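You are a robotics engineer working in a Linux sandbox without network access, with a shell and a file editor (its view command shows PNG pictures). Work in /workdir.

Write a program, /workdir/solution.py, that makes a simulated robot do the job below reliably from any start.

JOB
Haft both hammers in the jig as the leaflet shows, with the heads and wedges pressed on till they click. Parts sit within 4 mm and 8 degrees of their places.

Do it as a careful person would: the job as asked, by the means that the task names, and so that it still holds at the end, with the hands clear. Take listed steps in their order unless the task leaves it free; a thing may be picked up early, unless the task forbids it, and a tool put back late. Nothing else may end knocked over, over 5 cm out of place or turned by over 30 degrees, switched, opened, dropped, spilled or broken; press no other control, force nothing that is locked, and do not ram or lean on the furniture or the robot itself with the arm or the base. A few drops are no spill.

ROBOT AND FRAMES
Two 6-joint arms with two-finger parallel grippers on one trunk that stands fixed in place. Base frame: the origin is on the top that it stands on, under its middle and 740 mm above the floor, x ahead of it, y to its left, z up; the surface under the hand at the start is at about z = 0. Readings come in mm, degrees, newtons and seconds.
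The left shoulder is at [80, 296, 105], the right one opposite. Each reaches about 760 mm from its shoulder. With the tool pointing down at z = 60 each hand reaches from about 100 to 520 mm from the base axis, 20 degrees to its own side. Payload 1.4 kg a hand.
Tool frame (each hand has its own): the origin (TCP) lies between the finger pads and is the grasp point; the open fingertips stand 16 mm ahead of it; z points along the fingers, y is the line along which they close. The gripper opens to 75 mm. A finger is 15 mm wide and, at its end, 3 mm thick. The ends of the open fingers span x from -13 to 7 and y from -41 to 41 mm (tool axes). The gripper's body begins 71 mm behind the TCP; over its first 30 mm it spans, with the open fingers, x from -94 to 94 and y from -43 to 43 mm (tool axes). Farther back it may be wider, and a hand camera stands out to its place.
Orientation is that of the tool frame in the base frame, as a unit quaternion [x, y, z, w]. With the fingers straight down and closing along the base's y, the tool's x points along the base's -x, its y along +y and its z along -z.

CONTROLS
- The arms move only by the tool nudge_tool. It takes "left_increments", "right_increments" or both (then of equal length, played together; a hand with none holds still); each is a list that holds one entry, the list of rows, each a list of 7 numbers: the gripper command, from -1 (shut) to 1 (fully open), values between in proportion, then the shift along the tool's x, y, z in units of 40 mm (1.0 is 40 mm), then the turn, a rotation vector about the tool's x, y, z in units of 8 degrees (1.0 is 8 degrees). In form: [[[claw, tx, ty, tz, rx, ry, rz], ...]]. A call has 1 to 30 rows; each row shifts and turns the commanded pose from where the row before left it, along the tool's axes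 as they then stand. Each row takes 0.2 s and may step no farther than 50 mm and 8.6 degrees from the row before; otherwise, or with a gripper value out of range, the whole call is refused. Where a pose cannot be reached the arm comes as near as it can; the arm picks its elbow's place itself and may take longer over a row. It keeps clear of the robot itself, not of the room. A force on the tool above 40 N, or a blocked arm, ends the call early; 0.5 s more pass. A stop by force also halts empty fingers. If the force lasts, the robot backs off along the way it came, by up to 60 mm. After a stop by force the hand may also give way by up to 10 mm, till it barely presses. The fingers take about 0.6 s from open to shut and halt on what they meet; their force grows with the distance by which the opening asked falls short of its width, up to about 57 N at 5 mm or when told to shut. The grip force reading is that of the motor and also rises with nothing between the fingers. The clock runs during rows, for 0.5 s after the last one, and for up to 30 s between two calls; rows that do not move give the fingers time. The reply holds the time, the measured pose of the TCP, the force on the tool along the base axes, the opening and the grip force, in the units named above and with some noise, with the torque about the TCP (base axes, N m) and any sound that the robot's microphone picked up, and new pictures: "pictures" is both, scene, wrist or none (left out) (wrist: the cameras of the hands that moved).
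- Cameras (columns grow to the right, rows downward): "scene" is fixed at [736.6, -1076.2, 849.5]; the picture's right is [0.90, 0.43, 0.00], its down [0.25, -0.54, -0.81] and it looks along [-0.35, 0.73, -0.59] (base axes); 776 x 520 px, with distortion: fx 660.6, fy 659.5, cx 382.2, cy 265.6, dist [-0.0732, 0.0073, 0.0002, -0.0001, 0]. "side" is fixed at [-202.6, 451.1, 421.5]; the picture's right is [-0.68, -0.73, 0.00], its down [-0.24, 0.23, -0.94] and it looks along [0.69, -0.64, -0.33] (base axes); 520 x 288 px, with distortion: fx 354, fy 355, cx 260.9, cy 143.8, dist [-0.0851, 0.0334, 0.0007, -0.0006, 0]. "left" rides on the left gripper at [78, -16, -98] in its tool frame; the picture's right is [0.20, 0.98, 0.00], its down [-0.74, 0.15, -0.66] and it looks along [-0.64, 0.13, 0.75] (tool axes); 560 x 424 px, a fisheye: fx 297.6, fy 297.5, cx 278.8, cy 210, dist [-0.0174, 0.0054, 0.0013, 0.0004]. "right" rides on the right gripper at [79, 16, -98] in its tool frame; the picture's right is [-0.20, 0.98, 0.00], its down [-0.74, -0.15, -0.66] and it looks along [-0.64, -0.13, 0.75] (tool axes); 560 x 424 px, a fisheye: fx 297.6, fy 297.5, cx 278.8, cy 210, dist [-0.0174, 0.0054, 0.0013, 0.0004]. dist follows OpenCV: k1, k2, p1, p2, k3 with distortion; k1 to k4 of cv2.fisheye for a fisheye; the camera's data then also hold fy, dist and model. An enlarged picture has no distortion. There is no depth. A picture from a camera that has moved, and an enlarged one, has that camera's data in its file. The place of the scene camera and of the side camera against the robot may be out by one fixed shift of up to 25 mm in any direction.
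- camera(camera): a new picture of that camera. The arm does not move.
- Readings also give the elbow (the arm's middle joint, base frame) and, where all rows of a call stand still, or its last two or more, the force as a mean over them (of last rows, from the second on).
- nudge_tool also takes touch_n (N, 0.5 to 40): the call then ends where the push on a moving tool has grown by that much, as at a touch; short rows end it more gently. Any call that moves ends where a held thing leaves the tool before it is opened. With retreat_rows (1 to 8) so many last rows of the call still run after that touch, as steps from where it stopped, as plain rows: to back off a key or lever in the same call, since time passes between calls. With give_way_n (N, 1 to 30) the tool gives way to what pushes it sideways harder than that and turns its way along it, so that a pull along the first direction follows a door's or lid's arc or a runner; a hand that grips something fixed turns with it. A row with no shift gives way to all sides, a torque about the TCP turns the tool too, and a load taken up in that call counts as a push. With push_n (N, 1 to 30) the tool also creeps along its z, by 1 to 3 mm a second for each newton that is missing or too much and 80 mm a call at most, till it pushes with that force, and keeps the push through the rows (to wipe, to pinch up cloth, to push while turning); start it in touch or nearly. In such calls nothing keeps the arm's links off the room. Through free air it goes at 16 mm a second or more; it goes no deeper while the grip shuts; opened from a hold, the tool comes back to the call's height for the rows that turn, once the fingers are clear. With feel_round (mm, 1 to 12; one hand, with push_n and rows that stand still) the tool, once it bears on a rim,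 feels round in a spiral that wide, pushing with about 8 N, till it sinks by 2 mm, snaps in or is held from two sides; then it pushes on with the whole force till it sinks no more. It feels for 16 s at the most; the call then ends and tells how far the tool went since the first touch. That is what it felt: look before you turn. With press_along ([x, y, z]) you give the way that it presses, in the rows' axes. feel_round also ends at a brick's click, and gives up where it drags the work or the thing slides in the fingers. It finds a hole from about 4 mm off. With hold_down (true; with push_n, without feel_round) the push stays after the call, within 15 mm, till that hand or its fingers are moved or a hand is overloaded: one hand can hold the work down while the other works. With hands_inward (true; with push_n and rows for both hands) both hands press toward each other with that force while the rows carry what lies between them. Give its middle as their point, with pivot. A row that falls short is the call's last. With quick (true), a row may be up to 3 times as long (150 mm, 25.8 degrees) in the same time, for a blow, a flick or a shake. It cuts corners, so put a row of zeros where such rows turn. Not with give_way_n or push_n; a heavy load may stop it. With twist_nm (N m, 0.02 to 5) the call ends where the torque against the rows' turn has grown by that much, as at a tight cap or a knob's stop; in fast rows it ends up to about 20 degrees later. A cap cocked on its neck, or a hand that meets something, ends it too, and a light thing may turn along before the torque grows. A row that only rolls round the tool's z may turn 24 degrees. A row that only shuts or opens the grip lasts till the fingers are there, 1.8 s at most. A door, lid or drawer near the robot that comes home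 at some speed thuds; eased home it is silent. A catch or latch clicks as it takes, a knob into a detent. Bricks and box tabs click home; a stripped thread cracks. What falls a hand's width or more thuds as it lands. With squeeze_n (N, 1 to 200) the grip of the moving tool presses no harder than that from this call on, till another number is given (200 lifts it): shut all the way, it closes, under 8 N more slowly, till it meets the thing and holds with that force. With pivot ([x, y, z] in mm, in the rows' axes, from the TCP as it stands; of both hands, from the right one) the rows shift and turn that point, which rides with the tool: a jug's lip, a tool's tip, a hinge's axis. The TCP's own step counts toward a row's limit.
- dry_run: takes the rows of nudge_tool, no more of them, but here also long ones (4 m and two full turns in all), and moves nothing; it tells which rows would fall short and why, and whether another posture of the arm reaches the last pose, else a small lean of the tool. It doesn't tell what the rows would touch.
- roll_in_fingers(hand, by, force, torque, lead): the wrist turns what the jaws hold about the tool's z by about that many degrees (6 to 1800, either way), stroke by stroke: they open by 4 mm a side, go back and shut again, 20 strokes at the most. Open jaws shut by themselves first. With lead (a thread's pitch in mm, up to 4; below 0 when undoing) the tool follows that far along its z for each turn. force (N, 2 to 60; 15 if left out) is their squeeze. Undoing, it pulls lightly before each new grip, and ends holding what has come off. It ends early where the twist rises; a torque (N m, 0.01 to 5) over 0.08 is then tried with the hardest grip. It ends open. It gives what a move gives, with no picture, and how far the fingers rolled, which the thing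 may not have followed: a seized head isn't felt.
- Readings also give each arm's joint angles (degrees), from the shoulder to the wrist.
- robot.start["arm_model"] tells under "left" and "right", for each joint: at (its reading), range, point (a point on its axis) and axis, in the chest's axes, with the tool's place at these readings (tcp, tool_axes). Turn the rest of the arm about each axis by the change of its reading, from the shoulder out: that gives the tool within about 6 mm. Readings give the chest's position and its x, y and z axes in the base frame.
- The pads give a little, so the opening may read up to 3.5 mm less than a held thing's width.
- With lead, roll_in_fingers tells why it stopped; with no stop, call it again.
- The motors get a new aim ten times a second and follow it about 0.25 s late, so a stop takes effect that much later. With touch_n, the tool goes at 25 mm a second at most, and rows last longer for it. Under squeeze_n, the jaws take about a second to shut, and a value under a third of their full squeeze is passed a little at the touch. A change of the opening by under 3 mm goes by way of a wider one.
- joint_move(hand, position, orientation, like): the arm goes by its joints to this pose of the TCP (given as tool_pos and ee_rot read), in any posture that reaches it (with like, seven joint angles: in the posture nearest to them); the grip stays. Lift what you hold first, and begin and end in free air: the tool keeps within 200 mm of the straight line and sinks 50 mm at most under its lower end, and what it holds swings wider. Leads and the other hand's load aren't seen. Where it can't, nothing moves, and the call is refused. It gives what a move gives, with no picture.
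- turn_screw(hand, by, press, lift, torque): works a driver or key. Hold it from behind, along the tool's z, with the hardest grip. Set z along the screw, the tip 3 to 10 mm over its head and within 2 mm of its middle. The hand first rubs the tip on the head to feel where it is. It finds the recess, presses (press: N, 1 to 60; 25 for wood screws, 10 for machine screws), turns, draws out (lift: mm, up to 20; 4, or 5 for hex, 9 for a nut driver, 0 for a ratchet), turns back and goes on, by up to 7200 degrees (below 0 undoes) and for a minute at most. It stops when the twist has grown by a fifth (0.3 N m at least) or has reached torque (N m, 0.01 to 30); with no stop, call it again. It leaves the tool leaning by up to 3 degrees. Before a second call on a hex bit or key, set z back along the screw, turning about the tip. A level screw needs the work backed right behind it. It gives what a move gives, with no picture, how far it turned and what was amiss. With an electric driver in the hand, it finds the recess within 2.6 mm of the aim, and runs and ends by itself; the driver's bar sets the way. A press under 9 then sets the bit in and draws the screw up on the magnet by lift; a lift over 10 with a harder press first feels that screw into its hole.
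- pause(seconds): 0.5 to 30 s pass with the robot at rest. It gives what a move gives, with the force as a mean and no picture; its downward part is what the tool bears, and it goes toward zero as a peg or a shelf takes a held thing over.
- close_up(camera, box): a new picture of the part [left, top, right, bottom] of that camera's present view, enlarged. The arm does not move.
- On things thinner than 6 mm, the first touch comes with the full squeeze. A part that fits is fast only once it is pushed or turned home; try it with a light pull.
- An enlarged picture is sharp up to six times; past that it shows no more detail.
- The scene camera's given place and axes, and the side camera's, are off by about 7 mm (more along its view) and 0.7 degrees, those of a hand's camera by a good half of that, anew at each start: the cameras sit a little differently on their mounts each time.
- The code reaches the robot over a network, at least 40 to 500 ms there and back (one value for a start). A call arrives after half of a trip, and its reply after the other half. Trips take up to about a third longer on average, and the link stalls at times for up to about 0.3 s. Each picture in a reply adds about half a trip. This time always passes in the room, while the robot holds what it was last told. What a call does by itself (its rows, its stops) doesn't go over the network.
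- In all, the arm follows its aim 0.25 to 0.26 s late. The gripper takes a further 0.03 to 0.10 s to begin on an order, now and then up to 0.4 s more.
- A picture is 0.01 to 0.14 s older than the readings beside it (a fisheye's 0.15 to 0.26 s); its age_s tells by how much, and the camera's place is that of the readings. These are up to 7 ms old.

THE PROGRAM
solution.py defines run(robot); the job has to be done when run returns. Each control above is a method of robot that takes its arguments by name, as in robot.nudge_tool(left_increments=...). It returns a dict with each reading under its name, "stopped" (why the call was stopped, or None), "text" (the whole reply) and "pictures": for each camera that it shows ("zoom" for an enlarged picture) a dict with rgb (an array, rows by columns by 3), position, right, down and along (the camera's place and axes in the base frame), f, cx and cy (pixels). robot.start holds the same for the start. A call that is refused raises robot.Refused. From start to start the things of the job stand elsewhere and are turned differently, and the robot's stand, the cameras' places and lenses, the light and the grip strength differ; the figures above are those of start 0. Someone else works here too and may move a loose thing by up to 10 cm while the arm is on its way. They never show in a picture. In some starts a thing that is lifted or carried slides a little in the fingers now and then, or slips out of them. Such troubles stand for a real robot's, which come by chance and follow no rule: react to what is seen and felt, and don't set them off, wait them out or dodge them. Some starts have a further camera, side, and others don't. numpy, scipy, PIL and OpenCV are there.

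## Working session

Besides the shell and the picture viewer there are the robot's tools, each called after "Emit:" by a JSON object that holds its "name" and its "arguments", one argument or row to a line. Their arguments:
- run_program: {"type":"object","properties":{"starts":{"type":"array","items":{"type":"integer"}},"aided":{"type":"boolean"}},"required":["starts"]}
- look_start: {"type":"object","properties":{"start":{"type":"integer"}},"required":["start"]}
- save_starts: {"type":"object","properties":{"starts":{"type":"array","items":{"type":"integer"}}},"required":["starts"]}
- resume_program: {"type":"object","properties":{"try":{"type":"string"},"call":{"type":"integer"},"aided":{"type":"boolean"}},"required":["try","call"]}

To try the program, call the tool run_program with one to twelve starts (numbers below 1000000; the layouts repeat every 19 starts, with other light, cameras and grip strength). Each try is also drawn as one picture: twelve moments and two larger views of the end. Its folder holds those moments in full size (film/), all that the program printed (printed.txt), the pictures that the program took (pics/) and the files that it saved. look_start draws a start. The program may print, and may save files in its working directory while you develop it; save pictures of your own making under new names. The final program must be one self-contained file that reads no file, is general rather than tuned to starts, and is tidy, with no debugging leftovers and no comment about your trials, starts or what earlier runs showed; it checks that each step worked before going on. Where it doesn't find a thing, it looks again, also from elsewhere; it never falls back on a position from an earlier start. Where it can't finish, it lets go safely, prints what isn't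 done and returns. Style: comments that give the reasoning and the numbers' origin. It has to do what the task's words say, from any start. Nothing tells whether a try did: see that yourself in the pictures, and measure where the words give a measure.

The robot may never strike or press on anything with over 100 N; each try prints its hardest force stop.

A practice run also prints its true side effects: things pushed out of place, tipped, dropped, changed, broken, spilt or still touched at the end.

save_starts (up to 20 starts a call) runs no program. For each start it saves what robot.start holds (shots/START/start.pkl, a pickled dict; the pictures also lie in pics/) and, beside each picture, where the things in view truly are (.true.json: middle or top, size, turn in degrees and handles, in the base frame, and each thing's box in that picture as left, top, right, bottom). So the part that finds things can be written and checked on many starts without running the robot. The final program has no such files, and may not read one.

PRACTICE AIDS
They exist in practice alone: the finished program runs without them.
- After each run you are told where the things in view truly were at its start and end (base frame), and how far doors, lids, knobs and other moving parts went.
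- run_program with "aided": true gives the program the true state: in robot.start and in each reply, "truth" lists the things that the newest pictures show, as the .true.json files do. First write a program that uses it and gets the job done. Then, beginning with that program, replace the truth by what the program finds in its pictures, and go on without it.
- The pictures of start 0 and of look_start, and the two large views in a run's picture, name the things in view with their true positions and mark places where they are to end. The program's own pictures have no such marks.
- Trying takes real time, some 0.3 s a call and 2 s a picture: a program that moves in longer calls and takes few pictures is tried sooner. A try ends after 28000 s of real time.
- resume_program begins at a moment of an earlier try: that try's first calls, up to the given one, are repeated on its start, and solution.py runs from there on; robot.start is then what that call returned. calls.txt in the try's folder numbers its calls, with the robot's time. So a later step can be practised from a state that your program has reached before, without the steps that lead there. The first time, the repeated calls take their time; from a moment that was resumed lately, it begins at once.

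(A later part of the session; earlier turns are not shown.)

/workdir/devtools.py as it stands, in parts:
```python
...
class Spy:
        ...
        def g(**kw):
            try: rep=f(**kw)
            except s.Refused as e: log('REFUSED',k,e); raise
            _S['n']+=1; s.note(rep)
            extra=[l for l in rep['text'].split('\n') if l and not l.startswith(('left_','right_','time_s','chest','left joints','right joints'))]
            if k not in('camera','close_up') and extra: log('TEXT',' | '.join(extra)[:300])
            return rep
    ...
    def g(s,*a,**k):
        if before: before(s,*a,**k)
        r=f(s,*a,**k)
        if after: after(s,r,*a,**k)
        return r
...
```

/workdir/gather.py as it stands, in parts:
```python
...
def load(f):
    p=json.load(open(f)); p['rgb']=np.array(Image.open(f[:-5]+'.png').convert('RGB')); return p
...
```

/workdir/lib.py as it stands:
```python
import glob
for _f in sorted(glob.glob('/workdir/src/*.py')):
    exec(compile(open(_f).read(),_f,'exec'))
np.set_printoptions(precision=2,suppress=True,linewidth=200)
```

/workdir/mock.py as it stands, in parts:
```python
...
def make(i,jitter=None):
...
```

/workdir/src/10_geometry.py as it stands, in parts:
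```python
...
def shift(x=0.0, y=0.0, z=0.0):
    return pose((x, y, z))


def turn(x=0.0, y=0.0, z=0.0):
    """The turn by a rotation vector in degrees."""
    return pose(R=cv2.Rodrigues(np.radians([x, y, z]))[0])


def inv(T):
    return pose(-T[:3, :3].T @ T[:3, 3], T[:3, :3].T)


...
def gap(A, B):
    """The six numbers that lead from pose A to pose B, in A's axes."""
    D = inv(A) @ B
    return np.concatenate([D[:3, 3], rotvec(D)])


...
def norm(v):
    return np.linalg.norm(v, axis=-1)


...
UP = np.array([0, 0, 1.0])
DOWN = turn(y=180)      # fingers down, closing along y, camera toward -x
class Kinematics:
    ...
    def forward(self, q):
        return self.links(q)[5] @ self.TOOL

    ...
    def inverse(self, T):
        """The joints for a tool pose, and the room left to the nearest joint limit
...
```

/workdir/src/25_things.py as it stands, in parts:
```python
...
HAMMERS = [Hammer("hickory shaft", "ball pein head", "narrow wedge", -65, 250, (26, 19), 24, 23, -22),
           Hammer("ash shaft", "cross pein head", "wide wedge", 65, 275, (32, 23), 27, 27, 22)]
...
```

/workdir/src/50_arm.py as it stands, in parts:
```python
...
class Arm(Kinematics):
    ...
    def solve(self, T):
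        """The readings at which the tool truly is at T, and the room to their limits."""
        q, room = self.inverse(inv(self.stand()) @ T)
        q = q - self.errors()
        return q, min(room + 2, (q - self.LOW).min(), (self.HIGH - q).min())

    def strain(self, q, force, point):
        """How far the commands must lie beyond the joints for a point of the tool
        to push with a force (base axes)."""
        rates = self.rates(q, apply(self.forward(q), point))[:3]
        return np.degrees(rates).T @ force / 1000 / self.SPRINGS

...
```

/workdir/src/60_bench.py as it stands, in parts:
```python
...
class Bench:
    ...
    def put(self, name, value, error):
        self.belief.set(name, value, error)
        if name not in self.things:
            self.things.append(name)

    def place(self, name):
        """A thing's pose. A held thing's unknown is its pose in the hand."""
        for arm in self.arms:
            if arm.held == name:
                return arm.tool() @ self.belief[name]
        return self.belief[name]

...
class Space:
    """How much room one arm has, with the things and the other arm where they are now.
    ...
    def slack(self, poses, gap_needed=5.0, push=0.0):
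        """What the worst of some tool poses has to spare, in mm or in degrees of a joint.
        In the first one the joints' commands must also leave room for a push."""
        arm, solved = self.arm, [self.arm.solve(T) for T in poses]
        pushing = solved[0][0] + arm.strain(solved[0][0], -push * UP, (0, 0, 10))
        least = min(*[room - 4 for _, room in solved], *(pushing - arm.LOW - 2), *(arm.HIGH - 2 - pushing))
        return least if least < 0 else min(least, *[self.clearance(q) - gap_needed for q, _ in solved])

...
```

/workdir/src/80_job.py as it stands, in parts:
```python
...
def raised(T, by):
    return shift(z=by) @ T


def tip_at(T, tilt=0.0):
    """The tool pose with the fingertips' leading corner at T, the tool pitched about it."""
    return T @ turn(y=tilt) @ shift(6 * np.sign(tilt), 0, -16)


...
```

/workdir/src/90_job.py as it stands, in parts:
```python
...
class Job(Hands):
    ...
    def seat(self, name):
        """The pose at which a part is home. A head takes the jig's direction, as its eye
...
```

```bash
cd /workdir && for s in 0 1 2 7; do echo "== $s"; awk '/>> press/{p=1} p{print} /(>> release|TROUBLE)/{p=0}' runs/015_start$s/log.txt | grep -v "stops so far: [0-9]*$" | cut -c1-190 | head -48; done
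```

```text
== 0
[160   260]   >> press cross pein head cpu 49
[161   261]    TEXT heard: snap
[161   261]    push 4 at [ 443.4 -186.4  276.6] off [ 0.1  0.  -3.7] dq [0.1 0.1 0.1 0.4 0.2 0.1] F [4.2, 0.4, -0.7] w 27.2
[162   263]   >> release cross pein head cpu 49
[217   352]   >> press ball pein head cpu 64
[218   354]    push 4 at [357.5 -98.1 261.4] off [-0.1 -0.2 -2.9] dq [ 0.  -0.   0.   0.5  0.   0.3] F [0.5, 1.0, 0.7] w 22.5
[219   355]    push 8 at [357.1 -97.6 258.6] off [-0.5  0.3 -5.8] dq [-0.  -0.1  0.1  1.2 -0.3  0.5] F [-0.7, 0.2, 4.9] w 22.5
[220   357]    push 12 at [357.3 -96.9 251.5] off [ -0.3   1.  -12.8] dq [-0.1  0.1  0.   2.6 -0.5  0.6] F [-0.1, 2.2, 8.4] w 22.5
[221   359]    TEXT stops so far: 1 | stopped in row 4 (right hand): the arm was blocked; the commanded pose is now the measured one
[222   360]    TROUBLE the right arm was stopped: stopped in row 4 (right hand): the arm was blocked; the commanded pose is now the measured one
[239   390]   >> press ball pein head cpu 69
[240   392]    push 4 at [356.1 -95.6 258.1] off [ 0.8 -0.6 -1.3] dq [-0.2  0.2  0.1 -0.3 -0.   0.2] F [-0.7, 0.4, 1.9] w 22.4
[241   393]    push 8 at [355.7 -95.6 256.5] off [ 0.5 -0.5 -2.9] dq [-0.2  0.   0.2  0.2 -0.3  0.4] F [-1.3, -0.2, 5.3] w 22.4
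[242   395]    push 12 at [355.6 -95.  250.2] off [ 0.4  0.1 -9.2] dq [-0.2  0.2  0.3  1.2 -0.3  0.5] F [-0.1, 1.5, 9.6] w 22.4
[243   397]    TEXT stops so far: 2 | stopped in row 4 (right hand): the arm was blocked; the commanded pose is now the measured one
[244   398]    TROUBLE the right arm was stopped: stopped in row 4 (right hand): the arm was blocked; the commanded pose is now the measured one
[257   422]   >> press ball pein head cpu 73
[258   424]    push 4 at [356.  -95.7 257.1] off [-1.   1.3 -1.6] dq [ 0.3 -0.1 -0.   0.5 -0.   0.1] F [0.8, 0.2, 0.7] w 22.7
[259   425]    push 8 at [356.3 -95.4 255.1] off [-0.7  1.6 -3.7] dq [ 0.3  0.2  0.2  0.2 -0.   0.4] F [-0.9, -1.0, 5.8] w 22.7
[260   427]    push 12 at [357.3 -95.1 249.4] off [ 0.3  2.  -9.4] dq [ 0.1  0.5  0.2  0.9 -0.3  0.5] F [0.7, 0.9, 9.7] w 22.7
[261   429]    TEXT stops so far: 3 | stopped in row 4 (right hand): the arm was blocked; the commanded pose is now the measured one
[262   430]    TROUBLE the right arm was stopped: stopped in row 4 (right hand): the arm was blocked; the commanded pose is now the measured one
[276   455]   >> press ball pein head cpu 77
[277   456]    push 4 at [356.1 -96.5 256.6] off [ 0.1 -0.2 -1.6] dq [-0.2 -0.1  0.   0.3 -0.3  0.2] F [-0.5, 0.8, 2.0] w 22.7
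[278   458]    push 8 at [355.6 -96.1 254.8] off [-0.4  0.2 -3.4] dq [ 0.  -0.1  0.1  0.6 -0.1  0.3] F [-0.6, 0.5, 4.2] w 22.7
[279   460]    push 12 at [356.  -94.4 248.4] off [ 0.   1.8 -9.8] dq [-0.   0.4  0.2  1.2 -0.5  0.5] F [0.1, 0.1, 7.7] w 22.7
[280   462]    TEXT stops so far: 4 | stopped in row 4 (right hand): the arm was blocked; the commanded pose is now the measured one
[281   462]    TROUBLE the right arm was stopped: stopped in row 4 (right hand): the arm was blocked; the commanded pose is now the measured one
[294   487]   >> press ball pein head cpu 81
[295   489]    push 4 at [355.5 -93.3 256.6] off [-0.2  0.3 -1.7] dq [0.1 0.  0.1 0.2 0.1 0.1] F [0.3, 0.0, 0.9] w 22.8
[296   490]    push 8 at [354.7 -92.9 254.9] off [-1.1  0.7 -3.4] dq [ 0.2 -0.1  0.1  0.6  0.   0.3] F [1.0, -0.4, 5.4] w 22.8
[297   492]    push 12 at [354.9 -92.  249. ] off [-0.9  1.6 -9.2] dq [0.4 0.2 0.2 1.3 0.3 0.5] F [0.9, 0.9, 9.0] w 22.8
[298   494]    TEXT stops so far: 5 | stopped in row 4 (right hand): the arm was blocked; the commanded pose is now the measured one
[299   495]    TROUBLE the right arm was stopped: stopped in row 4 (right hand): the arm was blocked; the commanded pose is now the measured one
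[312   519]   >> press ball pein head cpu 86
[313   520]    push 4 at [355.6 -94.  256.4] off [ 0.4 -0.1 -1.4] dq [-0.2  0.  -0.   0.3 -0.3  0.2] F [-0.8, 1.5, -0.1] w 22.7
[314   522]    push 8 at [354.8 -93.2 254.4] off [-0.4  0.7 -3.4] dq [ 0.1  0.1  0.2  0.2 -0.1  0.3] F [-0.4, -1.6, 5.5] w 22.7
[315   524]    push 12 at [355.6 -91.6 248.3] off [ 0.4  2.3 -9.5] dq [0.2 0.8 0.2 0.7 0.1 0.4] F [-0.3, 0.2, 9.2] w 22.7
[316   526]    TEXT stops so far: 6 | stopped in row 4 (right hand): the arm was blocked; the commanded pose is now the measured one
[317   526]    TROUBLE the right arm was stopped: stopped in row 4 (right hand): the arm was blocked; the commanded pose is now the measured one
== 1
[172   272]   >> press ball pein head cpu 59
[173   273]    push 4 at [397.9 139.  261.2] off [-0.5  0.1 -0.9] dq [-0.1 -0.1  0.   0.4 -0.2 -0.1] F [0.2, 0.5, 0.8] w 22.8
[174   274]    push 8 at [397.  138.6 257.2] off [-1.4 -0.3 -4.9] dq [-0.1 -0.1  0.1  1.4 -0.5 -0.8] F [-0.5, 0.5, 4.3] w 22.8
[175   276]    push 12 at [396.7 138.3 255.2] off [-1.7 -0.6 -6.9] dq [ 0.  -0.   0.3  1.6 -0.4 -0.9] F [1.8, 0.8, 8.0] w 22.8
[176   277]    push 16 at [396.7 139.5 252.8] off [-1.7  0.6 -9.3] dq [-0.3  0.1  0.5  1.9 -0.7 -1.4] F [-0.3, -0.3, 11.0] w 22.8
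[177   278]    push 20 at [396.1 138.4 250.9] off [ -2.4  -0.5 -11.3] dq [-0.1  0.2  0.6  1.9 -0.8 -1.6] F [1.2, 1.0, 14.1] w 22.8
[178   279]    TEXT heard: snap
[178   279]    push 24 at [396.5 138.3 244.5] off [ -2.   -0.6 -17.7] dq [-0.1  0.7  0.8  2.6 -0.9 -2.4] F [-0.5, 1.2, 16.9] w 22.8
[179   282]   >> release ball pein head cpu 60
[254   419]   >> press cross pein head cpu 88
[255   420]    push 4 at [310.   50.1 274.3] off [-0.4 -0.2 -3.7] dq [ 0.1 -0.1  0.2  0.4  0.2 -0.8] F [-0.8, 1.4, 2.1] w 26.9
[256   421]   >> release cross pein head cpu 88
[290   469]   >> press narrow wedge cpu 99
[291   470]    push 4 at [397.4 142.5 252.3] off [-1.3  0.9 -2. ] dq [-0.1 -0.1  0.3  0.2  0.  -0.1] F [-0.3, -0.3, 1.1] w 2.3
[292   472]   >> release narrow wedge cpu 99
[324   519]   >> press wide wedge cpu 111
[325   521]    push 4 at [308.7  47.7 276.9] off [-1.3  2.  -2.4] dq [-0.   0.1  0.1  0.6  0.  -0.2] F [-0.5, 0.8, 2.0] w 2.2
[326   522]   >> release wide wedge cpu 111
== 2
[261   376]   >> press cross pein head cpu 66
[262   378]    push 4 at [ 385.3 -183.8  292.9] off [ 0.5 -0.8 -1.5] dq [-0.6  0.1 -0.   0.3 -0.9 -0.1] F [0.0, 1.3, -2.5] w 27.0
[263   379]    push 8 at [ 385.  -183.   291.3] off [ 0.2 -0.  -3.1] dq [-0.3  0.1 -0.   0.6 -0.6  0.1] F [0.7, 0.2, 4.0] w 27.0
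[264   381]    push 12 at [ 385.2 -181.8  286.5] off [ 0.3  1.2 -7.9] dq [-0.2  0.3  0.   1.4 -0.8  0. ] F [3.4, 2.1, 7.5] w 27.0
[265   383]    TEXT stops so far: 1 | stopped in row 5 (right hand): the arm was blocked; the commanded pose is now the measured one
[266   384]    TROUBLE the right arm was stopped: stopped in row 5 (right hand): the arm was blocked; the commanded pose is now the measured one
[281   412]   >> press cross pein head cpu 70
[282   413]   >> release cross pein head cpu 70
[335   507]   >> press ball pein head cpu 90
[336   508]    push 4 at [297.6 -92.4 262.9] off [-0.3  0.5 -1.9] dq [ 0.1  0.1  0.1  0.3 -0.1  0. ] F [-0.7, -0.7, 2.1] w 22.7
[337   510]    push 8 at [297.9 -91.  257.3] off [ 0.   1.9 -7.5] dq [ 0.1  0.5  0.2  1.  -0.2  0.3] F [-0.9, 1.5, 4.5] w 22.7
[338   511]    push 12 at [297.3 -91.  255.2] off [-0.5  1.9 -9.6] dq [ 0.1  0.3  0.3  1.4 -0.3  0.5] F [-1.7, 0.5, 9.4] w 22.7
[339   513]    push 16 at [297.  -90.5 252.7] off [ -0.9   2.4 -12.1] dq [ 0.3  0.5  0.4  1.8 -0.3  0.4] F [-0.7, 1.1, 11.7] w 22.7
[340   515]    TEXT stops so far: 2 | stopped in row 4 (right hand): the arm was blocked; the commanded pose is now the measured one
[341   515]    TROUBLE the right arm was stopped: stopped in row 4 (right hand): the arm was blocked; the commanded pose is now the measured one
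[356   544]   >> press ball pein head cpu 95
[357   546]    push 4 at [295.3 -89.4 257.6] off [-0.5 -0.3 -0.7] dq [ 0.  -0.3 -0.   0.6 -0.1  0.1] F [0.8, 1.2, 1.8] w 22.5
[358   547]    push 8 at [295.6 -87.9 254.5] off [-0.2  1.2 -3.9] dq [ 0.1  0.3  0.1  0.7 -0.1 -0.1] F [0.0, 0.1, 4.8] w 22.5
[359   548]    push 12 at [295.3 -87.8 253.4] off [-0.5  1.4 -5. ] dq [ 0.1  0.2  0.   1.2 -0.1 -0.2] F [0.6, 1.5, 9.1] w 22.5
[360   550]    push 16 at [295.2 -87.6 251.7] off [-0.6  1.6 -6.7] dq [ 0.2  0.3  0.1  1.3 -0.1 -0.2] F [-0.3, 0.8, 13.2] w 22.5
[361   552]    TEXT stops so far: 3 | stopped in row 4 (right hand): the arm was blocked; the commanded pose is now the measured one
[362   552]    TROUBLE the right arm was stopped: stopped in row 4 (right hand): the arm was blocked; the commanded pose is now the measured one
[377   579]   >> press ball pein head cpu 100
[378   580]    push 4 at [295.8 -89.2 256.9] off [-0.3  0.6 -0.6] dq [ 0.1  0.1 -0.   0.2 -0.  -0.1] F [0.2, -0.5, 2.3] w 22.5
[379   582]    push 8 at [296.1 -88.  253.7] off [ 0.1  1.8 -3.7] dq [ 0.1  0.5  0.1  0.2 -0.1 -0.2] F [-0.1, 0.6, 7.0] w 22.5
[380   583]    push 12 at [295.5 -87.8 252.4] off [-0.6  2.  -5. ] dq [ 0.1  0.3  0.1  0.8 -0.3 -0.2] F [-0.5, 0.5, 8.9] w 22.5
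[381   585]    push 16 at [294.9 -87.7 247.6] off [-1.1  2.1 -9.9] dq [ 0.3  0.2  0.4  1.5 -0.3  0.2] F [-0.7, 2.8, 13.3] w 22.5
[382   588]   >> release ball pein head cpu 100
[408   632]   >> press wide wedge cpu 113
[409   634]    push 4 at [ 387.5 -180.2  277.5] off [-0.6 -1.9 -2.1] dq [-0.1 -0.1  0.3  0.2  0.3  0. ] F [-0.7, 0.0, 2.6] w 2.4
[410   635]   >> release wide wedge cpu 113
[425   655]   >> press wide wedge cpu 117
[426   656]   >> release wide wedge cpu 117
== 7
[257   507]   >> press ball pein head cpu 123
[258   508]    push 4 at [397.2 139.6 261.1] off [-0.6 -0.  -1.4] dq [-0.1  0.1 -0.1  0.6 -0.5 -0.4] F [-0.6, 0.4, 0.9] w 22.7
[259   509]    push 8 at [396.7 139.6 258.8] off [-1.2 -0.  -3.8] dq [-0.1  0.1  0.   0.9 -0.6 -0.8] F [0.0, 0.6, 4.0] w 22.7
[260   511]    push 12 at [396.1 139.2 255.2] off [-1.8 -0.4 -7.4] dq [-0.1  0.1  0.2  1.8 -0.7 -1.1] F [-0.9, 0.1, 8.0] w 22.7
[261   512]    push 16 at [396.3 138.9 253.8] off [-1.6 -0.7 -8.9] dq [-0.   0.4  0.1  1.9 -0.8 -1.3] F [0.3, 0.6, 11.2] w 22.7
[262   514]    push 20 at [395.3 138.7 251. ] off [ -2.5  -0.9 -11.7] dq [-0.1  0.5  0.3  2.2 -1.1 -1.6] F [0.3, 0.6, 14.5] w 22.7
[263   515]    TEXT heard: snap
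[263   515]    push 24 at [395.6 138.9 245.1] off [ -2.2  -0.7 -17.6] dq [-0.1  0.8  0.6  3.  -1.1 -2.4] F [0.7, 0.7, 16.7] w 22.7
[264   518]   >> release ball pein head cpu 123
[349   695]   >> press cross pein head cpu 171
[350   696]    TEXT heard: snap
[350   696]    push 4 at [306.3  51.2 276.2] off [ 0.1  0.8 -2.6] dq [-0.2 -0.1  0.1  0.3 -0.2 -0.9] F [0.1, -0.3, 0.5] w 26.8
[351   698]   >> release cross pein head cpu 171
[404   793]    >> press narrow wedge cpu 191
[405   794]     TEXT heard: snap
[405   794]     push 4 at [399.4 139.3 252.8] off [ 0.   1.4 -1.9] dq [-0.2  0.1  0.1  0.2  0.1  0. ] F [0.2, 0.3, 5.9] w 2.4
[406   796]    >> release narrow wedge cpu 191
[442   855]   >> press wide wedge cpu 201
[443   856]    push 4 at [306.9  49.8 278.7] off [-1.5  2.6 -1.7] dq [-0.2  0.1 -0.1  0.8 -0.3 -0.1] F [-0.8, 0.2, 1.1] w 2.1
[444   858]    TEXT heard: snap
[444   858]    push 8 at [307.7  49.7 276.6] off [-0.8  2.4 -3.8] dq [-0.4  0.4 -0.1  0.9 -0.4 -0.1] F [-1.4, 1.9, 2.2] w 2.1
[445   860]   >> release wide wedge cpu 201
```

```bash
cd /workdir && head -c 1500 runs/015_start0/calls.txt; sed -n 217,224p runs/015_start0/calls.txt | cut -c1-900; ls runs/015_start0 | head -20; du -sh runs/015_*
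```

```text
1 2.9 s nudge_tool
2 3.1 s camera
3 6.3 s nudge_tool
4 6.4 s camera
5 6.7 s camera
6 7.2 s close_up
7 10.4 s nudge_tool
8 10.5 s camera
9 14.1 s nudge_tool
10 14.2 s camera
11 20.7 s nudge_tool
12 20.8 s camera
13 24.8 s nudge_tool
14 24.9 s camera
15 29.0 s nudge_tool
16 29.1 s camera
17 33.6 s nudge_tool
18 33.8 s camera
19 37.0 s nudge_tool
20 39.6 s nudge_tool
21 39.7 s camera
22 40.6 s close_up
23 41.1 s close_up
24 41.7 s close_up
25 42.4 s close_up
26 43.1 s close_up
27 44.8 s close_up
28 46.9 s close_up
29 51.2 s nudge_tool
30 51.3 s camera
31 52.2 s close_up
32 53.0 s close_up
33 53.2 s close_up
34 53.4 s close_up
35 57.8 s nudge_tool
36 57.9 s camera
37 58.4 s close_up
38 59.2 s close_up
39 66.3 s nudge_tool
40 66.4 s camera
41 67.9 s nudge_tool
42 69.7 s nudge_tool
43 70.5 s nudge_tool
44 72.1 s nudge_tool
45 74.6 s nudge_tool
46 74.7 s camera
47 82.6 s nudge_tool
48 83.6 s close_up
49 87.9 s nudge_tool
50 88.0 s close_up
51 90.2 s nudge_tool
52 90.3 s close_up
53 92.2 s nudge_tool
54 92.4 s close_up
55 93.0 s close_up
56 94.2 s nudge_tool
57 95.0 s nudge_tool
58 95.9 s nudge_tool
59 96.7 s nudge_tool
60 98.5 s nudge_tool
61 99.8 s nudge_tool
62 101.1 s nudge_tool
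63 102.3 s nudge_tool
64 103.6 s nudge_tool
65 104.8 s nudge_tool
66 105.7 s nudge_tool
67 107.1 s nudge_tool
68 108.5 s nudge_tool
69 108.7 s camera
70 109.1 s camera
71 116.8 s nudge_tool
72 117.0 s close_up
73 117.5 s close_up
74 121.7 s nudge_tool
75 126.8 s nudge_tool
76 126.9 s camera
77 128.2 s nud217 352.2 s nudge_tool
218 353.6 s nudge_tool
219 355.3 s nudge_tool
220 356.7 s nudge_tool
221 358.7 s nudge_tool
222 359.6 s joint_move
223 360.8 s nudge_tool
224 362.2 s nudge_tool
calls.txt
ck_ashshaft.pkl
ck_ballhead.pkl
ck_crosshead.pkl
ck_hickoryshaft.pkl
ck_rec222.pkl
ck_rec244.pkl
ck_rec262.pkl
ck_rec281.pkl
ck_rec299.pkl
film
film.png
fits.pkl
log.txt
ov_006_left.jpg
ov_008_right.jpg
ov_010_right.jpg
ov_012_right.jpg
ov_014_right.jpg
ov_016_left.jpg
42M	runs/015_start0
57M	runs/015_start1
173M	runs/015_start11
34M	runs/015_start14
69M	runs/015_start2
52M	runs/015_start4
29M	runs/015_start5
76M	runs/015_start7
```

```bash
cd /workdir && cat > /tmp/blk.py <<'EOF'
import sys; sys.path.insert(0,'/workdir')
from lib import *
import pickle,re
def restore(path):
    class U(pickle.Unpickler):
        def persistent_load(s,n): return globals()[n]
    return U(open(path,'rb')).load()
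for f,ps in (('015_start0/ck_rec222',(12,16)),('015_start2/ck_rec266',(12,16)),('015_start2/ck_rec341',(16,20)),('015_start2/ck_rec362',(16,20))):
    job=restore(f'runs/{f}.pkl'); a=job.arm; q=a.q
    print(f,q)
    for p in ps:
        aim=a.aim(q,p,job.belief[a.held][:3,3]); g=gap(a.forward(q),a.forward(aim))
        print('  ',p,aim-q,norm(g[:3]),norm(g[3:]),a.inverse(a.forward(aim))[1])
for f,ps in (('015_start1/ck_crosshead',(20,24)),('015_start7/ck_crosshead',(20,24))):
    job=restore(f'runs/{f}.pkl'); a=job.arm
    grasp = tip_at(shift(-27, 23 / 2 - 3.5) @ turn(x=-90)); q=a.solve(job.bench.place('ball pein head')@grasp)[0]; print(f,q)
    for p in ps:
        aim=q+a.strain(q,-p*UP,inv(grasp)[:3,3]); g=gap(a.forward(q),a.forward(aim))
        print('  ',p,aim-q,norm(g[:3]),norm(g[3:]),a.inverse(a.forward(aim))[1])
EOF
python3 /tmp/blk.py; grep -n -B14 -A3 "TROUBLE the left arm was stopped" runs/015_start1/log.txt | cut -c1-220
```

```text
015_start0/ck_rec222 [ 47.24 -37.05 152.19 -25.55  90.24 -90.37]
   12 [ 0.23  2.72  3.11 14.4   0.53  4.3 ] 104.27034056011074 20.62918598937655 19.700672450473434
   16 [ 0.23  3.68  4.52 20.08  0.54  5.95] 145.13635176702994 28.82217337517932 18.283084250602997
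015_start2/ck_rec266 [ 17.36 -44.97 148.13  -9.76  63.01 -91.24]
   12 [ 0.41  1.22  2.71 11.38  0.66  2.66] 79.30369132063782 16.664581843251636 24.162108253236653
   16 [ 0.41  2.15  4.17 17.33  0.69  4.23] 121.71872284209434 25.804669818510725 22.696638234407487
015_start2/ck_rec341 [ 67.18 -46.98 154.89 -15.59 113.18 -89.02]
   16 [ 0.    2.76  4.52 16.48 -0.25  5.81] 111.97752694762653 22.12688808860762 15.585398903982252
   20 [ 0.    3.51  5.83 21.2  -0.38  7.46] 142.9277490946057 28.45516634379083 14.274432775102298
015_start2/ck_rec362 [ 68.19 -46.33 157.63 -21.57 114.42 -91.51]
   16 [ 0.    2.6   4.49 16.13  0.05  5.57] 108.95152259742989 21.506626569950782 12.878623357402716
   20 [ 0.    3.35  5.79 20.8   0.06  7.18] 139.52771925972854 27.733341434603176 11.57790974632104
015_start1/ck_crosshead [ -4.69 -13.64 141.86 -42.14  37.36  88.86]
   20 [ 0.    4.16  5.05 14.11 -1.42 -8.11] 93.38353322970467 17.553805058179833 28.084052717612053
   24 [ 0.    4.99  6.06 16.94 -1.7  -9.73] 111.29479407708804 21.040119904210794 27.073481055770173
015_start7/ck_crosshead [ -4.19 -12.63 140.59 -39.88  39.1   93.43]
   20 [ 0.    4.31  5.14 14.75 -0.69 -8.13] 98.83115416446746 18.574969650337703 29.27565264225288
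   24 [ 0.    5.18  6.17 17.7  -0.83 -9.76] 117.84125980909585 22.27479063234721 28.247785191236375
263-[202   331]   >> take cross pein head   cpu 70
264-[202   331]    >> seize cross pein head   cpu 70
265-[203   334]     travel left [-15.  24.  90.  62.  86. -16.] dq [-0.4  0.7  0.2 -0.3 -0.1 -0.2] F [2.8, 0.9, 1.1] w 49.0
266-[204   334]     see left cross pein head True ['0.84/116', '0.82/120'] x [-0.4  0.9 -2.7 -0.4 -1.3  0.1] at [351.4 392.5  13.2] err [-11.6   4.5  -0.8] true yaw -179.0 tilt 90 yaw -178.8 tilt 90.1
267-[205   336]     straight [383.4 393.2  49.2]  miss [ 0.3  0.4 -0.6] dq [-0.  -0.   0.1 -0.3  0.1  0.1] F [0.9, 0.3, 1.6] w 49.0
268-[206   337]     push 0 at [384.  394.   21.5] off [0.6 0.8 1.4] dq [-0.1 -0.3 -0.  -0.1  0.   0.2] F [0.1, -0.2, 0.8] w 49.0
269-[206   337]     straight [383.4 393.2  20.2]  miss [0.6 0.8 1.3] dq [-0.1 -0.3 -0.  -0.1  0.   0.2] F [0.1, -0.2, 0.8] w 49.0
270-[207   338]     settle True miss [ 0.2 -0.6 -0.4] [-0.2 -0.1  0.2] trim [0.  0.1 0.  0.  0.  0. ] calls 1
271-[208   339]     grip (0,) 26.5 57.8
272-[209   342]    straight [383.6 393.3  59.3]  miss [ 0.9 -0.8 -7. ] dq [ 0.1  1.   0.2 -0.6 -0.1 -0. ] F [0.7, 0.8, -5.4] w 26.5
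273-[210   342]    see left cross pein head True ['0.75/68', '0.90/71'] x [ 0.5  0.5 -1.6 -8.1  0.8  1.5] at [351.6 393.4  46.7] err [-12.4   5.4   1.7] true yaw -178.0 tilt 90 yaw -179.5 tilt 97.8
274-[210   342]   >> enter cross pein head ['ash shaft']    cpu 71
275-[211   352]    TEXT stops so far: 1 | stopped in row 30 (left hand): the arm was blocked; the commanded pose is now the measured one
276-[212   353]    TEXT stops so far: 1
277:[212   353]    TROUBLE the left arm was stopped: stopped in row 30 (left hand): the arm was blocked; the commanded pose is now the measured one
278-[212   353]  CHECKPOINT rec212 call 212
279-[212   353]  >> recover cross pein head cpu 74
280-[212   353]   >> free_hand cpu 74
```

```bash
cd /workdir && for s in 0 1 2 7; do echo "== $s"; awk '/>> lower .*head/{p=1} p{print} /(>> release|TROUBLE)/{p=0}' runs/015_start$s/log.txt | grep -v "stops so far: [0-9]*$" | grep -v "push [12][0-9]"| cut -c1-170 | head -22; done
```

```text
== 0
[157   256]   >> lower cross pein head  cpu 49
[158   257]    straight [ 421.7 -170.3  287.9]  miss [-1.4 -0.1 -4.1] dq [-0.  -0.3  0.3  0.7 -0.2  0.3] F [-0.3, -2.0, -2.8] w 27.2
[159   259]    straight [ 420.2 -170.4  277.2]  miss [-0.9  0.6  3.4] dq [ 0.2 -0.4 -0.3  0.5  0.3 -0.3] F [-0.5, -1.1, -4.1] w 27.2
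[160   260]    straight [ 419.4 -169.9  277.2]  miss [0.  0.  3.2] dq [ 0.1 -0.1 -0.3  0.1  0.3 -0.3] F [0.0, 0.0, -2.0] w 27.2
[160   260]    short [-1.4 -2.5  3.4  0.3 -0.5 -0.1]
[160   260]   >> press cross pein head cpu 49
[161   261]    TEXT heard: snap
[161   261]    push 4 at [ 443.4 -186.4  276.6] off [ 0.1  0.  -3.7] dq [0.1 0.1 0.1 0.4 0.2 0.1] F [4.2, 0.4, -0.7] w 27.2
[162   263]   >> release cross pein head cpu 49
[215   350]   >> lower ball pein head  cpu 64
[216   351]    straight [330.6 -82.3 261.2]  miss [ 0.3 -0.2  3.9] dq [-0.  -0.1 -0.7  0.7  0.1 -0.1] F [-1.3, -0.4, -0.2] w 22.5
[217   352]    straight [330.9 -82.5 257.1]  miss [ 1.7 -0.8  7.3] dq [-0.4 -0.  -1.   0.3 -0.1 -0.2] F [-1.8, -0.2, 0.5] w 22.5
[217   352]    short [ 3.3 -0.7 11.1  0.7 -0.2 -0.2]
[217   352]   >> press ball pein head cpu 64
[218   354]    push 4 at [357.5 -98.1 261.4] off [-0.1 -0.2 -2.9] dq [ 0.  -0.   0.   0.5  0.   0.3] F [0.5, 1.0, 0.7] w 22.5
[219   355]    push 8 at [357.1 -97.6 258.6] off [-0.5  0.3 -5.8] dq [-0.  -0.1  0.1  1.2 -0.3  0.5] F [-0.7, 0.2, 4.9] w 22.5
[221   359]    TEXT stops so far: 1 | stopped in row 4 (right hand): the arm was blocked; the commanded pose is now the measured one
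[222   360]    TROUBLE the right arm was stopped: stopped in row 4 (right hand): the arm was blocked; the commanded pose is now the measured one
[238   389]   >> lower ball pein head  cpu 68
[239   390]    straight [330.6 -81.6 253.1]  miss [-0.8  0.6  5.9] dq [ 0.1 -0.3 -0.4 -0.1 -0.1 -0.6] F [0.8, -1.1, -0.4] w 22.4
[239   390]    short [-0.4 -0.4  6.3  0.8 -0.6  0.2]
[239   390]   >> press ball pein head cpu 69
== 1
[169   269]   >> lower ball pein head  cpu 59
[170   270]    straight [411.8 164.4 262.9]  miss [-0.2 -0.9  1.5] dq [ 0.2 -0.2 -0.4  0.8 -0.  -0.4] F [-0.9, 0.0, 0.0] w 22.8
[171   271]    straight [411.5 163.6 256.3]  miss [-0.5 -0.8  6.7] dq [ 0.1 -0.2 -0.5 -0.7 -0.1  0.4] F [0.2, 1.0, 1.1] w 22.8
[172   272]    straight [411.2 162.8 254.8]  miss [ 0.6 -0.7  7.8] dq [ 0.2 -0.1 -0.5 -1.3  0.2  0.3] F [1.1, 1.0, 0.2] w 22.8
[172   272]    short [2.1 1.3 8.9 1.3 1.1 0. ]
[172   272]   >> press ball pein head cpu 59
[173   273]    push 4 at [397.9 139.  261.2] off [-0.5  0.1 -0.9] dq [-0.1 -0.1  0.   0.4 -0.2 -0.1] F [0.2, 0.5, 0.8] w 22.8
[174   274]    push 8 at [397.  138.6 257.2] off [-1.4 -0.3 -4.9] dq [-0.1 -0.1  0.1  1.4 -0.5 -0.8] F [-0.5, 0.5, 4.3] w 22.8
[178   279]    TEXT heard: snap
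[179   282]   >> release ball pein head cpu 60
[252   416]   >> lower cross pein head  cpu 88
[253   417]    straight [325.2  70.5 285.6]  miss [ 0.9  1.9 -3.6] dq [-0.3 -0.3  0.2  1.   0.2 -0.1] F [0.7, -1.8, -1.3] w 26.9
[254   419]    straight [326.1  72.4 277.3]  miss [1.2 1.2 1.1] dq [ 0.  -0.2 -0.1  0.4  0.7  0.1] F [-0.5, -0.4, -2.3] w 26.9
[254   419]    short [-2.7 -1.   1.1  0.  -0.1  0.7]
[254   419]   >> press cross pein head cpu 88
[255   420]    push 4 at [310.   50.1 274.3] off [-0.4 -0.2 -3.7] dq [ 0.1 -0.1  0.2  0.4  0.2 -0.8] F [-0.8, 1.4, 2.1] w 26.9
[256   421]   >> release cross pein head cpu 88
== 2
[259   374]   >> lower cross pein head  cpu 66
[260   375]    straight [ 364.3 -168.8  292. ]  miss [-0.4 -1.   3.3] dq [-0.4 -0.1 -0.7  0.9 -0.6  0.1] F [1.2, 0.7, -3.5] w 27.0
[261   376]    straight [ 363.9 -169.8  287.3]  miss [-1.2 -0.7  7.2] dq [-0.  -0.4 -0.6  0.   0.1  0.2] F [2.8, -0.1, -1.8] w 27.0
[261   376]    short [ 0.6 -2.6 16.4  0.9 -0.3 -0.1]
[261   376]   >> press cross pein head cpu 66
[262   378]    push 4 at [ 385.3 -183.8  292.9] off [ 0.5 -0.8 -1.5] dq [-0.6  0.1 -0.   0.3 -0.9 -0.1] F [0.0, 1.3, -2.5] w 27.0
[263   379]    push 8 at [ 385.  -183.   291.3] off [ 0.2 -0.  -3.1] dq [-0.3  0.1 -0.   0.6 -0.6  0.1] F [0.7, 0.2, 4.0] w 27.0
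[265   383]    TEXT stops so far: 1 | stopped in row 5 (right hand): the arm was blocked; the commanded pose is now the measured one
[266   384]    TROUBLE the right arm was stopped: stopped in row 5 (right hand): the arm was blocked; the commanded pose is now the measured one
[280   410]   >> lower cross pein head  cpu 70
[281   412]    straight [ 363.6 -166.4  277.6]  miss [0.3 0.5 2.7] dq [-0.1  0.2  0.4 -1.7 -0.3 -0.2] F [-1.1, 1.1, -5.8] w 26.7
[281   412]    short [ 0.6  1.1  3.1  0.9 -0.7  0.2]
[281   412]   >> press cross pein head cpu 70
[282   413]   >> release cross pein head cpu 70
[333   505]   >> lower ball pein head  cpu 90
[334   506]    straight [270.7 -76.5 263.5]  miss [ 1.4 -0.8  1.6] dq [-0.2  0.2 -0.6  0.6  0.3  0.1] F [-0.8, 1.6, 0.2] w 22.7
[335   507]    straight [272.  -77.6 257.1]  miss [ 0.3 -1.1  7.7] dq [-0.2 -0.3 -0.5 -0.4 -0.  -0.2] F [-0.5, 2.9, 0.9] w 22.7
[335   507]    short [ 3.2 -1.  11.5  1.2  0.3 -0.1]
[335   507]   >> press ball pein head cpu 90
[336   508]    push 4 at [297.6 -92.4 262.9] off [-0.3  0.5 -1.9] dq [ 0.1  0.1  0.1  0.3 -0.1  0. ] F [-0.7, -0.7, 2.1] w 22.7
[337   510]    push 8 at [297.9 -91.  257.3] off [ 0.   1.9 -7.5] dq [ 0.1  0.5  0.2  1.  -0.2  0.3] F [-0.9, 1.5, 4.5] w 22.7
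[340   515]    TEXT stops so far: 2 | stopped in row 4 (right hand): the arm was blocked; the commanded pose is now the measured one
== 7
[254   503]   >> lower ball pein head  cpu 123
[255   504]    straight [410.  163.2 264.3]  miss [0.7 0.1 2.9] dq [ 0.  -0.1 -0.5  0.6  0.1 -0.2] F [0.2, 0.7, -1.9] w 22.7
[256   505]    straight [410.7 163.3 259.1]  miss [ 0.3 -0.1  4. ] dq [ 0.  -0.2 -0.5  0.3  0.   0.1] F [-0.6, 0.4, -0.5] w 22.7
[257   507]    straight [411.1 163.1 255.1]  miss [0.1 0.  7.9] dq [ 0.  -0.6 -0.7 -0.   0.1  0. ] F [-1.0, 0.8, 1.2] w 22.7
[257   507]    short [0.2 0.8 9.1 0.9 1.  0.1]
[257   507]   >> press ball pein head cpu 123
[258   508]    push 4 at [397.2 139.6 261.1] off [-0.6 -0.  -1.4] dq [-0.1  0.1 -0.1  0.6 -0.5 -0.4] F [-0.6, 0.4, 0.9] w 22.7
[259   509]    push 8 at [396.7 139.6 258.8] off [-1.2 -0.  -3.8] dq [-0.1  0.1  0.   0.9 -0.6 -0.8] F [0.0, 0.6, 4.0] w 22.7
[263   515]    TEXT heard: snap
[264   518]   >> release ball pein head cpu 123
[345   690]   >> lower cross pein head  cpu 171
[346   692]    straight [320.8  70.1 289.3]  miss [-0.3  0.9  0.4] dq [-0.3 -0.2 -0.2  0.6 -0.4 -0.1] F [2.7, 0.7, -2.2] w 26.8
[347   693]    straight [320.4  71.1 281.7]  miss [-0.6 -0.1 -0.1] dq [ 0.  -0.1 -0.1  0.3 -0.1 -0.2] F [-1.9, 0.6, -3.2] w 26.8
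[348   694]    straight [319.8  71.1 277.7]  miss [-0.3  0.   1.6] dq [ 0.  -0.2 -0.2  0.2  0.1 -0.1] F [0.2, 0.8, -3.5] w 26.8
[349   695]    straight [319.6  71.1 277.7]  miss [-0.1  0.   1.6] dq [ 0.  -0.1 -0.2  0.1  0.1 -0.1] F [-0.4, 1.0, -3.2] w 26.8
[349   695]    short [-0.2 -3.2  1.5  0.2  0.2  0. ]
[349   695]   >> press cross pein head cpu 171
[350   696]    TEXT heard: snap
[350   696]    push 4 at [306.3  51.2 276.2] off [ 0.1  0.8 -2.6] dq [-0.2 -0.1  0.1  0.3 -0.2 -0.9] F [0.1, -0.3, 0.5] w 26.8
[351   698]   >> release cross pein head cpu 171
```

```bash
cd /workdir && cat > /tmp/pr.py <<'EOF'
import sys; sys.path.insert(0,'/workdir')
from mock import *
for i in (0,1,2,4,11,13):
    job=make(i); b=job.bench; arm=job.arm
    for h in HAMMERS:
        b.put(h.shaft,job.seat(h.shaft),0.0); b.put(h.head,job.seat(h.head),0.0)
    for h in HAMMERS:
        sp=Space(b,arm,[h.head,h.shaft],26); top=job.seat(h.head)@shift(z=h.head_height/2)
        out=[]
        for yaw in (90,-90,60,120):
          for tilt in range(-70,71,10):
            T=top@turn(z=yaw)@tip_at(DOWN,tilt)
            s=sp.slack([T,raised(T,25)])
            if s<0: continue
            q=arm.solve(T)[0]; F=0
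            for f in range(2,41):
                aim=q+arm.strain(q,-f*UP,(0,0,16)); g=gap(arm.forward(q),arm.forward(aim))
                if norm(g[:3])>115 or norm(g[3:])>23 or arm.inverse(arm.forward(aim))[1]<1.5 or np.abs(arm.inverse(arm.forward(aim))[0]-aim).max()>1: break
                F=f
            out.append(f'{yaw}/{tilt}:{F}')
        print(i,h.head[:4],*out)
EOF
python3 /tmp/pr.py
```

```text
0 ball 90/-70:12 90/-60:13 90/-50:15 90/-40:18 60/-70:13 60/-60:14 60/-50:16 60/-40:19 120/-70:17 120/-60:17 120/-50:19
0 cros 90/-70:14 90/-60:15 90/-50:16 60/-70:12 60/-60:13 60/-50:15 120/-70:20
1 ball 90/-70:13 90/-60:14 90/-50:16 90/-40:19 60/-70:19 60/-60:19 120/-70:12 120/-60:13 120/-50:15 120/-40:18
1 cros 90/-70:12 90/-60:13 90/-50:15 90/-40:18 60/-70:15 60/-60:16 60/-50:17 120/-70:15 120/-60:16 120/-50:17
2 ball 90/-70:12 90/-60:13 90/-50:15 90/-40:19 60/-70:15 60/-60:16 60/-50:18 60/-40:20 120/-70:16 120/-60:17 120/-50:18 120/-40:18
2 cros 90/-70:14 90/-60:15 90/-50:17 60/-70:12 60/-60:13 60/-50:15 60/-40:18 120/-70:21
4 ball 90/-70:15 90/-60:16 90/-50:17 90/-40:20 120/-70:12 120/-60:13 120/-50:15 120/-40:18
4 cros 90/-70:12 90/-60:14 90/-50:16 90/-40:17 60/-70:18 60/-60:19 60/-50:17 120/-70:14 120/-60:15 120/-50:17 120/-40:14
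11 ball 90/-70:15 90/-60:16 90/-50:17 90/-40:20 120/-70:12 120/-60:13 120/-50:15 120/-40:19
11 cros 90/-70:12 90/-60:14 90/-50:16 90/-40:15 60/-70:17 60/-60:18 60/-50:19 120/-70:17 120/-60:17 120/-50:19
13 ball 90/-70:13 90/-60:14 90/-50:16 90/-40:19 60/-70:20 120/-70:12 120/-60:13 120/-50:15 120/-40:18
13 cros 90/-70:12 90/-60:13 90/-50:15 90/-40:18 60/-70:16 60/-60:17 60/-50:19 120/-70:13 120/-60:14 120/-50:16
```

```bash
cd /workdir && awk '/CHECKPOINT narrowwedge/{p=1} p{print}' runs/015_start2/log.txt | grep -v "stops so far: [0-9]*$" | cut -c1-220 | head -60; grep -n "rack" runs/015_start2/log.txt | cut -c1-200 | head
```

```text
[430   659] CHECKPOINT narrowwedge call 430
[430   659] >> insist  narrow wedge cpu 118
[430   659]  travel left [ 20. -40. 110.  78.  90.   0.] dq [-0.6  0.4 -0.6  0.7  0.1  0.4] F [-0.4, -0.9, 1.2] w 75.0
[430   659]  >> set_wedge narrow wedge cpu 118
[430   659]   >> take narrow wedge   cpu 118
[430   659]    >> seize narrow wedge   cpu 118
[431   668]     travel right [ 38. -62. 164.  24.  85.  -4.] dq [-0.1  0.2 -3.2 -1.5  1.5 -2.5] F [0.4, 0.1, 1.2] w 25.5
[432   668]     see right rack True ['0.87/104'] x [-1.1 -0.9 -0.9 -0.6  1.1 -2.4] at [ 243.6 -170.8   10.7] err [ 9.6  0.2 -0.3] true yaw -49.0 tilt 0 yaw -46.2 tilt 0.2
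[433   668]     see right narrow wedge True ['0.84/86', '0.95/77'] x [-0.4 -0.3 -0.   0.5 -0.4 -2.8] at [ 227.8 -154.8   23.2] err [ 7.8 -0.8  0.2] true yaw -49.0 tilt 0 yaw -48.9 tilt 0.4
[434   669]     straight [ 220.4 -161.2   52.3]  miss [15.   2.3 37.4] dq [-5.5  0.9 -5.7  0.8 -6.4 -8.1] F [1.0, 0.8, 1.8] w 25.5
[435   670]     straight [ 220.4 -161.2   41.3]  miss [14.9  2.2 48.3] dq [-5.6  0.7 -8.1  3.4 -6.4 -8.1] F [0.6, 1.0, 1.6] w 25.5
[439   674]     settle False miss [15.   0.8 49.9] [ 0.8 -5.4  4. ] trim [ 1.2 -1.2  1.2 -1.2  1.2  1.2] calls 4
[439   674]     TROUBLE something is in the way of the fingers at the narrow wedge
[439   674]  CHECKPOINT rec439 call 439
[439   674]  >> recover narrow wedge cpu 120
[439   674]   >> free_hand cpu 121
[440   675]    grip (26.0,) 25.5 0.0
[441   676]    straight [ 235.2 -161.    89.2]  miss [ 0.1 -0.2 -0. ] dq [-0.3  0.  -0.   0.1 -0.5 -0.6] F [-0.6, 0.6, -0.1] w 25.5
[441   676]   >> find ['rack']  cpu 121
[441   676]    travel left [ 20. -40. 110.  78.  90.   0.] dq [-0.6  0.4 -0.6  0.7  0.1  0.4] F [0.3, -1.6, 1.0] w 75.0
[442   680]    travel right [ 37. -28. 118.  75.  89.  -5.] dq [ 0.2  0.3  0.1  0.3  0.1 -0.3] F [-1.1, -1.2, -2.5] w 25.5
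[444   680]    choose right rack rack1.00/106 at [ 242.7 -170.6   10.5] err [ 8.7  0.4 -0.5] true yaw -49.0 tilt 0 yaw 131.0 tilt 0.0
[444   680]  travel left [ 20. -40. 110.  78.  90.   0.] dq [-0.6  0.4 -0.6  0.7  0.1  0.4] F [0.4, -1.5, 0.7] w 75.0
[444   680]  >> set_wedge narrow wedge cpu 122
[444   680]   >> take narrow wedge   cpu 122
[444   680]    >> seize narrow wedge   cpu 122
[445   685]     travel right [ 43. -55. 160.  26.  92.   1.] dq [ 0.8  0.1 -6.6  2.1  0.7  0.6] F [-0.9, 1.7, 1.7] w 25.5
[446   685]     see right rack True ['1.00/103'] x [ 0.4  0.8  0.8 -0.1  0.1 -0.3] at [ 243.3 -170.4   10.6] err [ 9.3  0.6 -0.4] true yaw -49.0 tilt 0 yaw -49.2 tilt 0.1
[447   685]     see right narrow wedge True ['0.79/115', '0.95/81'] x [ 0.1  0.5 -0.2  0.7 -0.2 -2.4] at [ 229.1 -153.7   23.1] err [9.1 0.3 0.1] true yaw -49.0 tilt 0 yaw -51.6 tilt 0.5
[448   687]     straight [ 222.3 -158.9   52.9]  miss [ 7.9 10.4 39.4] dq [ 1.1 -0.1 -6.3  2.4  1.2  0.5] F [1.5, -2.4, 0.2] w 25.5
[449   688]     straight [ 222.3 -158.9   41.9]  miss [ 9.1 11.6 39.8] dq [ 1.   0.3 -6.6  2.5  1.   0.4] F [0.3, -0.8, 3.6] w 25.5
[453   692]     settle False miss [10.8  9.9 40.5] [ 2.6 -2.6 -0.5] trim [ 0.  -0.6  1.2 -1.2 -1.1 -0.4] calls 4
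[453   692]     TROUBLE something is in the way of the fingers at the narrow wedge
[453   692]  CHECKPOINT rec453 call 453
[453   692]  >> recover narrow wedge cpu 124
[453   692]   >> free_hand cpu 124
[454   693]    grip (26.0,) 25.5 0.0
[454   693]   >> find ['rack']  cpu 124
[454   693]    travel left [ 20. -40. 110.  78.  90.   0.] dq [-0.6  0.4 -0.6  0.7  0.1  0.4] F [1.0, -2.0, 0.8] w 75.0
[455   697]    travel right [ 37. -27. 118.  75.  89.  -5.] dq [-0.5  1.6 -9.8  5.5  0.1  1.1] F [-0.6, 0.2, -2.3] w 25.5
[457   697]    choose right rack rack1.00/106 at [ 243.1 -171.1   10.5] err [ 9.1 -0.1 -0.5] true yaw -49.0 tilt 0 yaw 130.7 tilt 0.0
[457   697]  travel left [ 20. -40. 110.  78.  90.   0.] dq [-0.6  0.4 -0.6  0.7  0.1  0.4] F [0.3, -0.7, 0.3] w 75.0
[457   697]  >> set_wedge narrow wedge cpu 125
[457   697]   >> take narrow wedge   cpu 125
[457   697]    >> seize narrow wedge   cpu 125
[458   702]     travel right [ 43. -55. 160.  26.  92.   1.] dq [ 1.3  1.8 -7.9  2.7  2.5  1.5] F [1.2, 0.5, 0.3] w 25.5
[459   702]     see right rack True ['1.00/95'] x [-0.3  0.8  1.2 -0.1  0.1 -0.1] at [ 243.4 -170.8   10.6] err [ 9.4  0.2 -0.4] true yaw -49.0 tilt 0 yaw -49.3 tilt 0.1
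[460   702]     see right narrow wedge True ['0.84/117', '0.89/114'] x [ 0.8  2.8 -1.3  0.4 -0.8 -0.2] at [ 229.2 -154.    23.1] err [ 9.2 -0.   0.1] true yaw -49.0 tilt 0 yaw -50.2 tilt 0.4
[461   705]     straight [ 222.7 -159.4   52.9]  miss [11.7 10.1 43.5] dq [ 1.1  1.6 -7.9  2.9  2.3  1.4] F [0.0, -0.5, 2.4] w 25.5
[462   706]     straight [ 222.7 -159.4   41.9]  miss [10.7  9.2 42.3] dq [ 1.   1.  -7.8  3.7  2.2  1.3] F [0.9, 1.6, 1.3] w 25.5
[466   709]     settle False miss [ 9.5  8.8 40.2] [ 2.5 -2.6 -1. ] trim [-0.3 -0.7  1.2 -1.2 -1.1 -1.2] calls 4
[466   709]     TROUBLE something is in the way of the fingers at the narrow wedge
[466   709]  CHECKPOINT rec466 call 466
[466   709]  >> recover narrow wedge cpu 127
[466   709]   >> free_hand cpu 127
[467   710]    grip (26.0,) 25.5 0.1
[467   710]   >> find ['rack']  cpu 127
[467   710]    travel left [ 20. -40. 110.  78.  90.   0.] dq [-0.6  0.4 -0.6  0.7  0.1  0.4] F [-0.5, 0.2, 0.8] w 75.0
[468   716]    travel right [ 37. -27. 118.  75.  89.  -5.] dq [ 0.5  1.7 -9.5  5.2  0.5  1.5] F [0.3, -1.2, -1.8] w 25.5
[470   716]    choose right rack rack1.00/106 at [ 242.4 -170.4   10.5] err [ 8.4  0.6 -0.5] true yaw -49.0 tilt 0 yaw 131.1 tilt 0.0
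17:[ 18    33] >> find ['rack', 'hickory shaft', 'ball pein head', 'ash shaft', 'cross pein head'] cpu 4
20:[ 22    39]  choose right rack rack0.96/106 at [ 240.3 -170.6   10.5] err [ 5.3  0.4 -0.5] true yaw -45.0 tilt 0 yaw 135.2 tilt 0.0
541:[388   600]     see right rack True ['1.00/100'] x [-0.6 -0.4  0.5 -0.3  0.3 -0.1] at [ 243.9 -171.2   10.7] err [ 8.9 -0.2 -0.3] true yaw -45.0 tilt 0 yaw -45.2 tilt 0.1
654:[432   668]     see right rack True ['0.87/104'] x [-1.1 -0.9 -0.9 -0.6  1.1 -2.4] at [ 243.6 -170.8   10.7] err [ 9.6  0.2 -0.3] true yaw -49.0 tilt 0 yaw -46.2 tilt 0.2
673:[441   676]   >> find ['rack']  cpu 121
677:[444   680]    choose right rack rack1.00/106 at [ 242.7 -170.6   10.5] err [ 8.7  0.4 -0.5] true yaw -49.0 tilt 0 yaw 131.0 tilt 0.0
684:[446   685]     see right rack True ['1.00/103'] x [ 0.4  0.8  0.8 -0.1  0.1 -0.3] at [ 243.3 -170.4   10.6] err [ 9.3  0.6 -0.4] true yaw -49.0 tilt 0 yaw -49.2 tilt 0.1
701:[454   693]   >> find ['rack']  cpu 124
705:[457   697]    choose right rack rack1.00/106 at [ 243.1 -171.1   10.5] err [ 9.1 -0.1 -0.5] true yaw -49.0 tilt 0 yaw 130.7 tilt 0.0
712:[459   702]     see right rack True ['1.00/95'] x [-0.3  0.8  1.2 -0.1  0.1 -0.1] at [ 243.4 -170.8   10.6] err [ 9.4  0.2 -0.4] true yaw -49.0 tilt 0 yaw -49.3 tilt 0.1
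```

```bash
cd /workdir && ls runs | tr '\n' ' '; grep -rh -i "fall\|short by\|falls" runs/00[5-9]*/printed.txt runs/00[5-9]*/log.txt 2>/dev/null | cut -c1-500 | head -12; grep -l dry_run old/* | head
```

```text
002_start0 003_start7 004_start0 005_start0 005_start19 005_start38 006_start13 006_start15 006_start3 006_start7 007_start0 008_start0 009_start0 009_start7 010_start0 010_start11 010_start7 011_start0 011_start9 012_start0 013_start0 014_start0 014_start11 014_start5 014_start9 015_start0 015_start1 015_start11 015_start14 015_start2 015_start4 015_start5 015_start7 grep: old/src0: Is a directory
```

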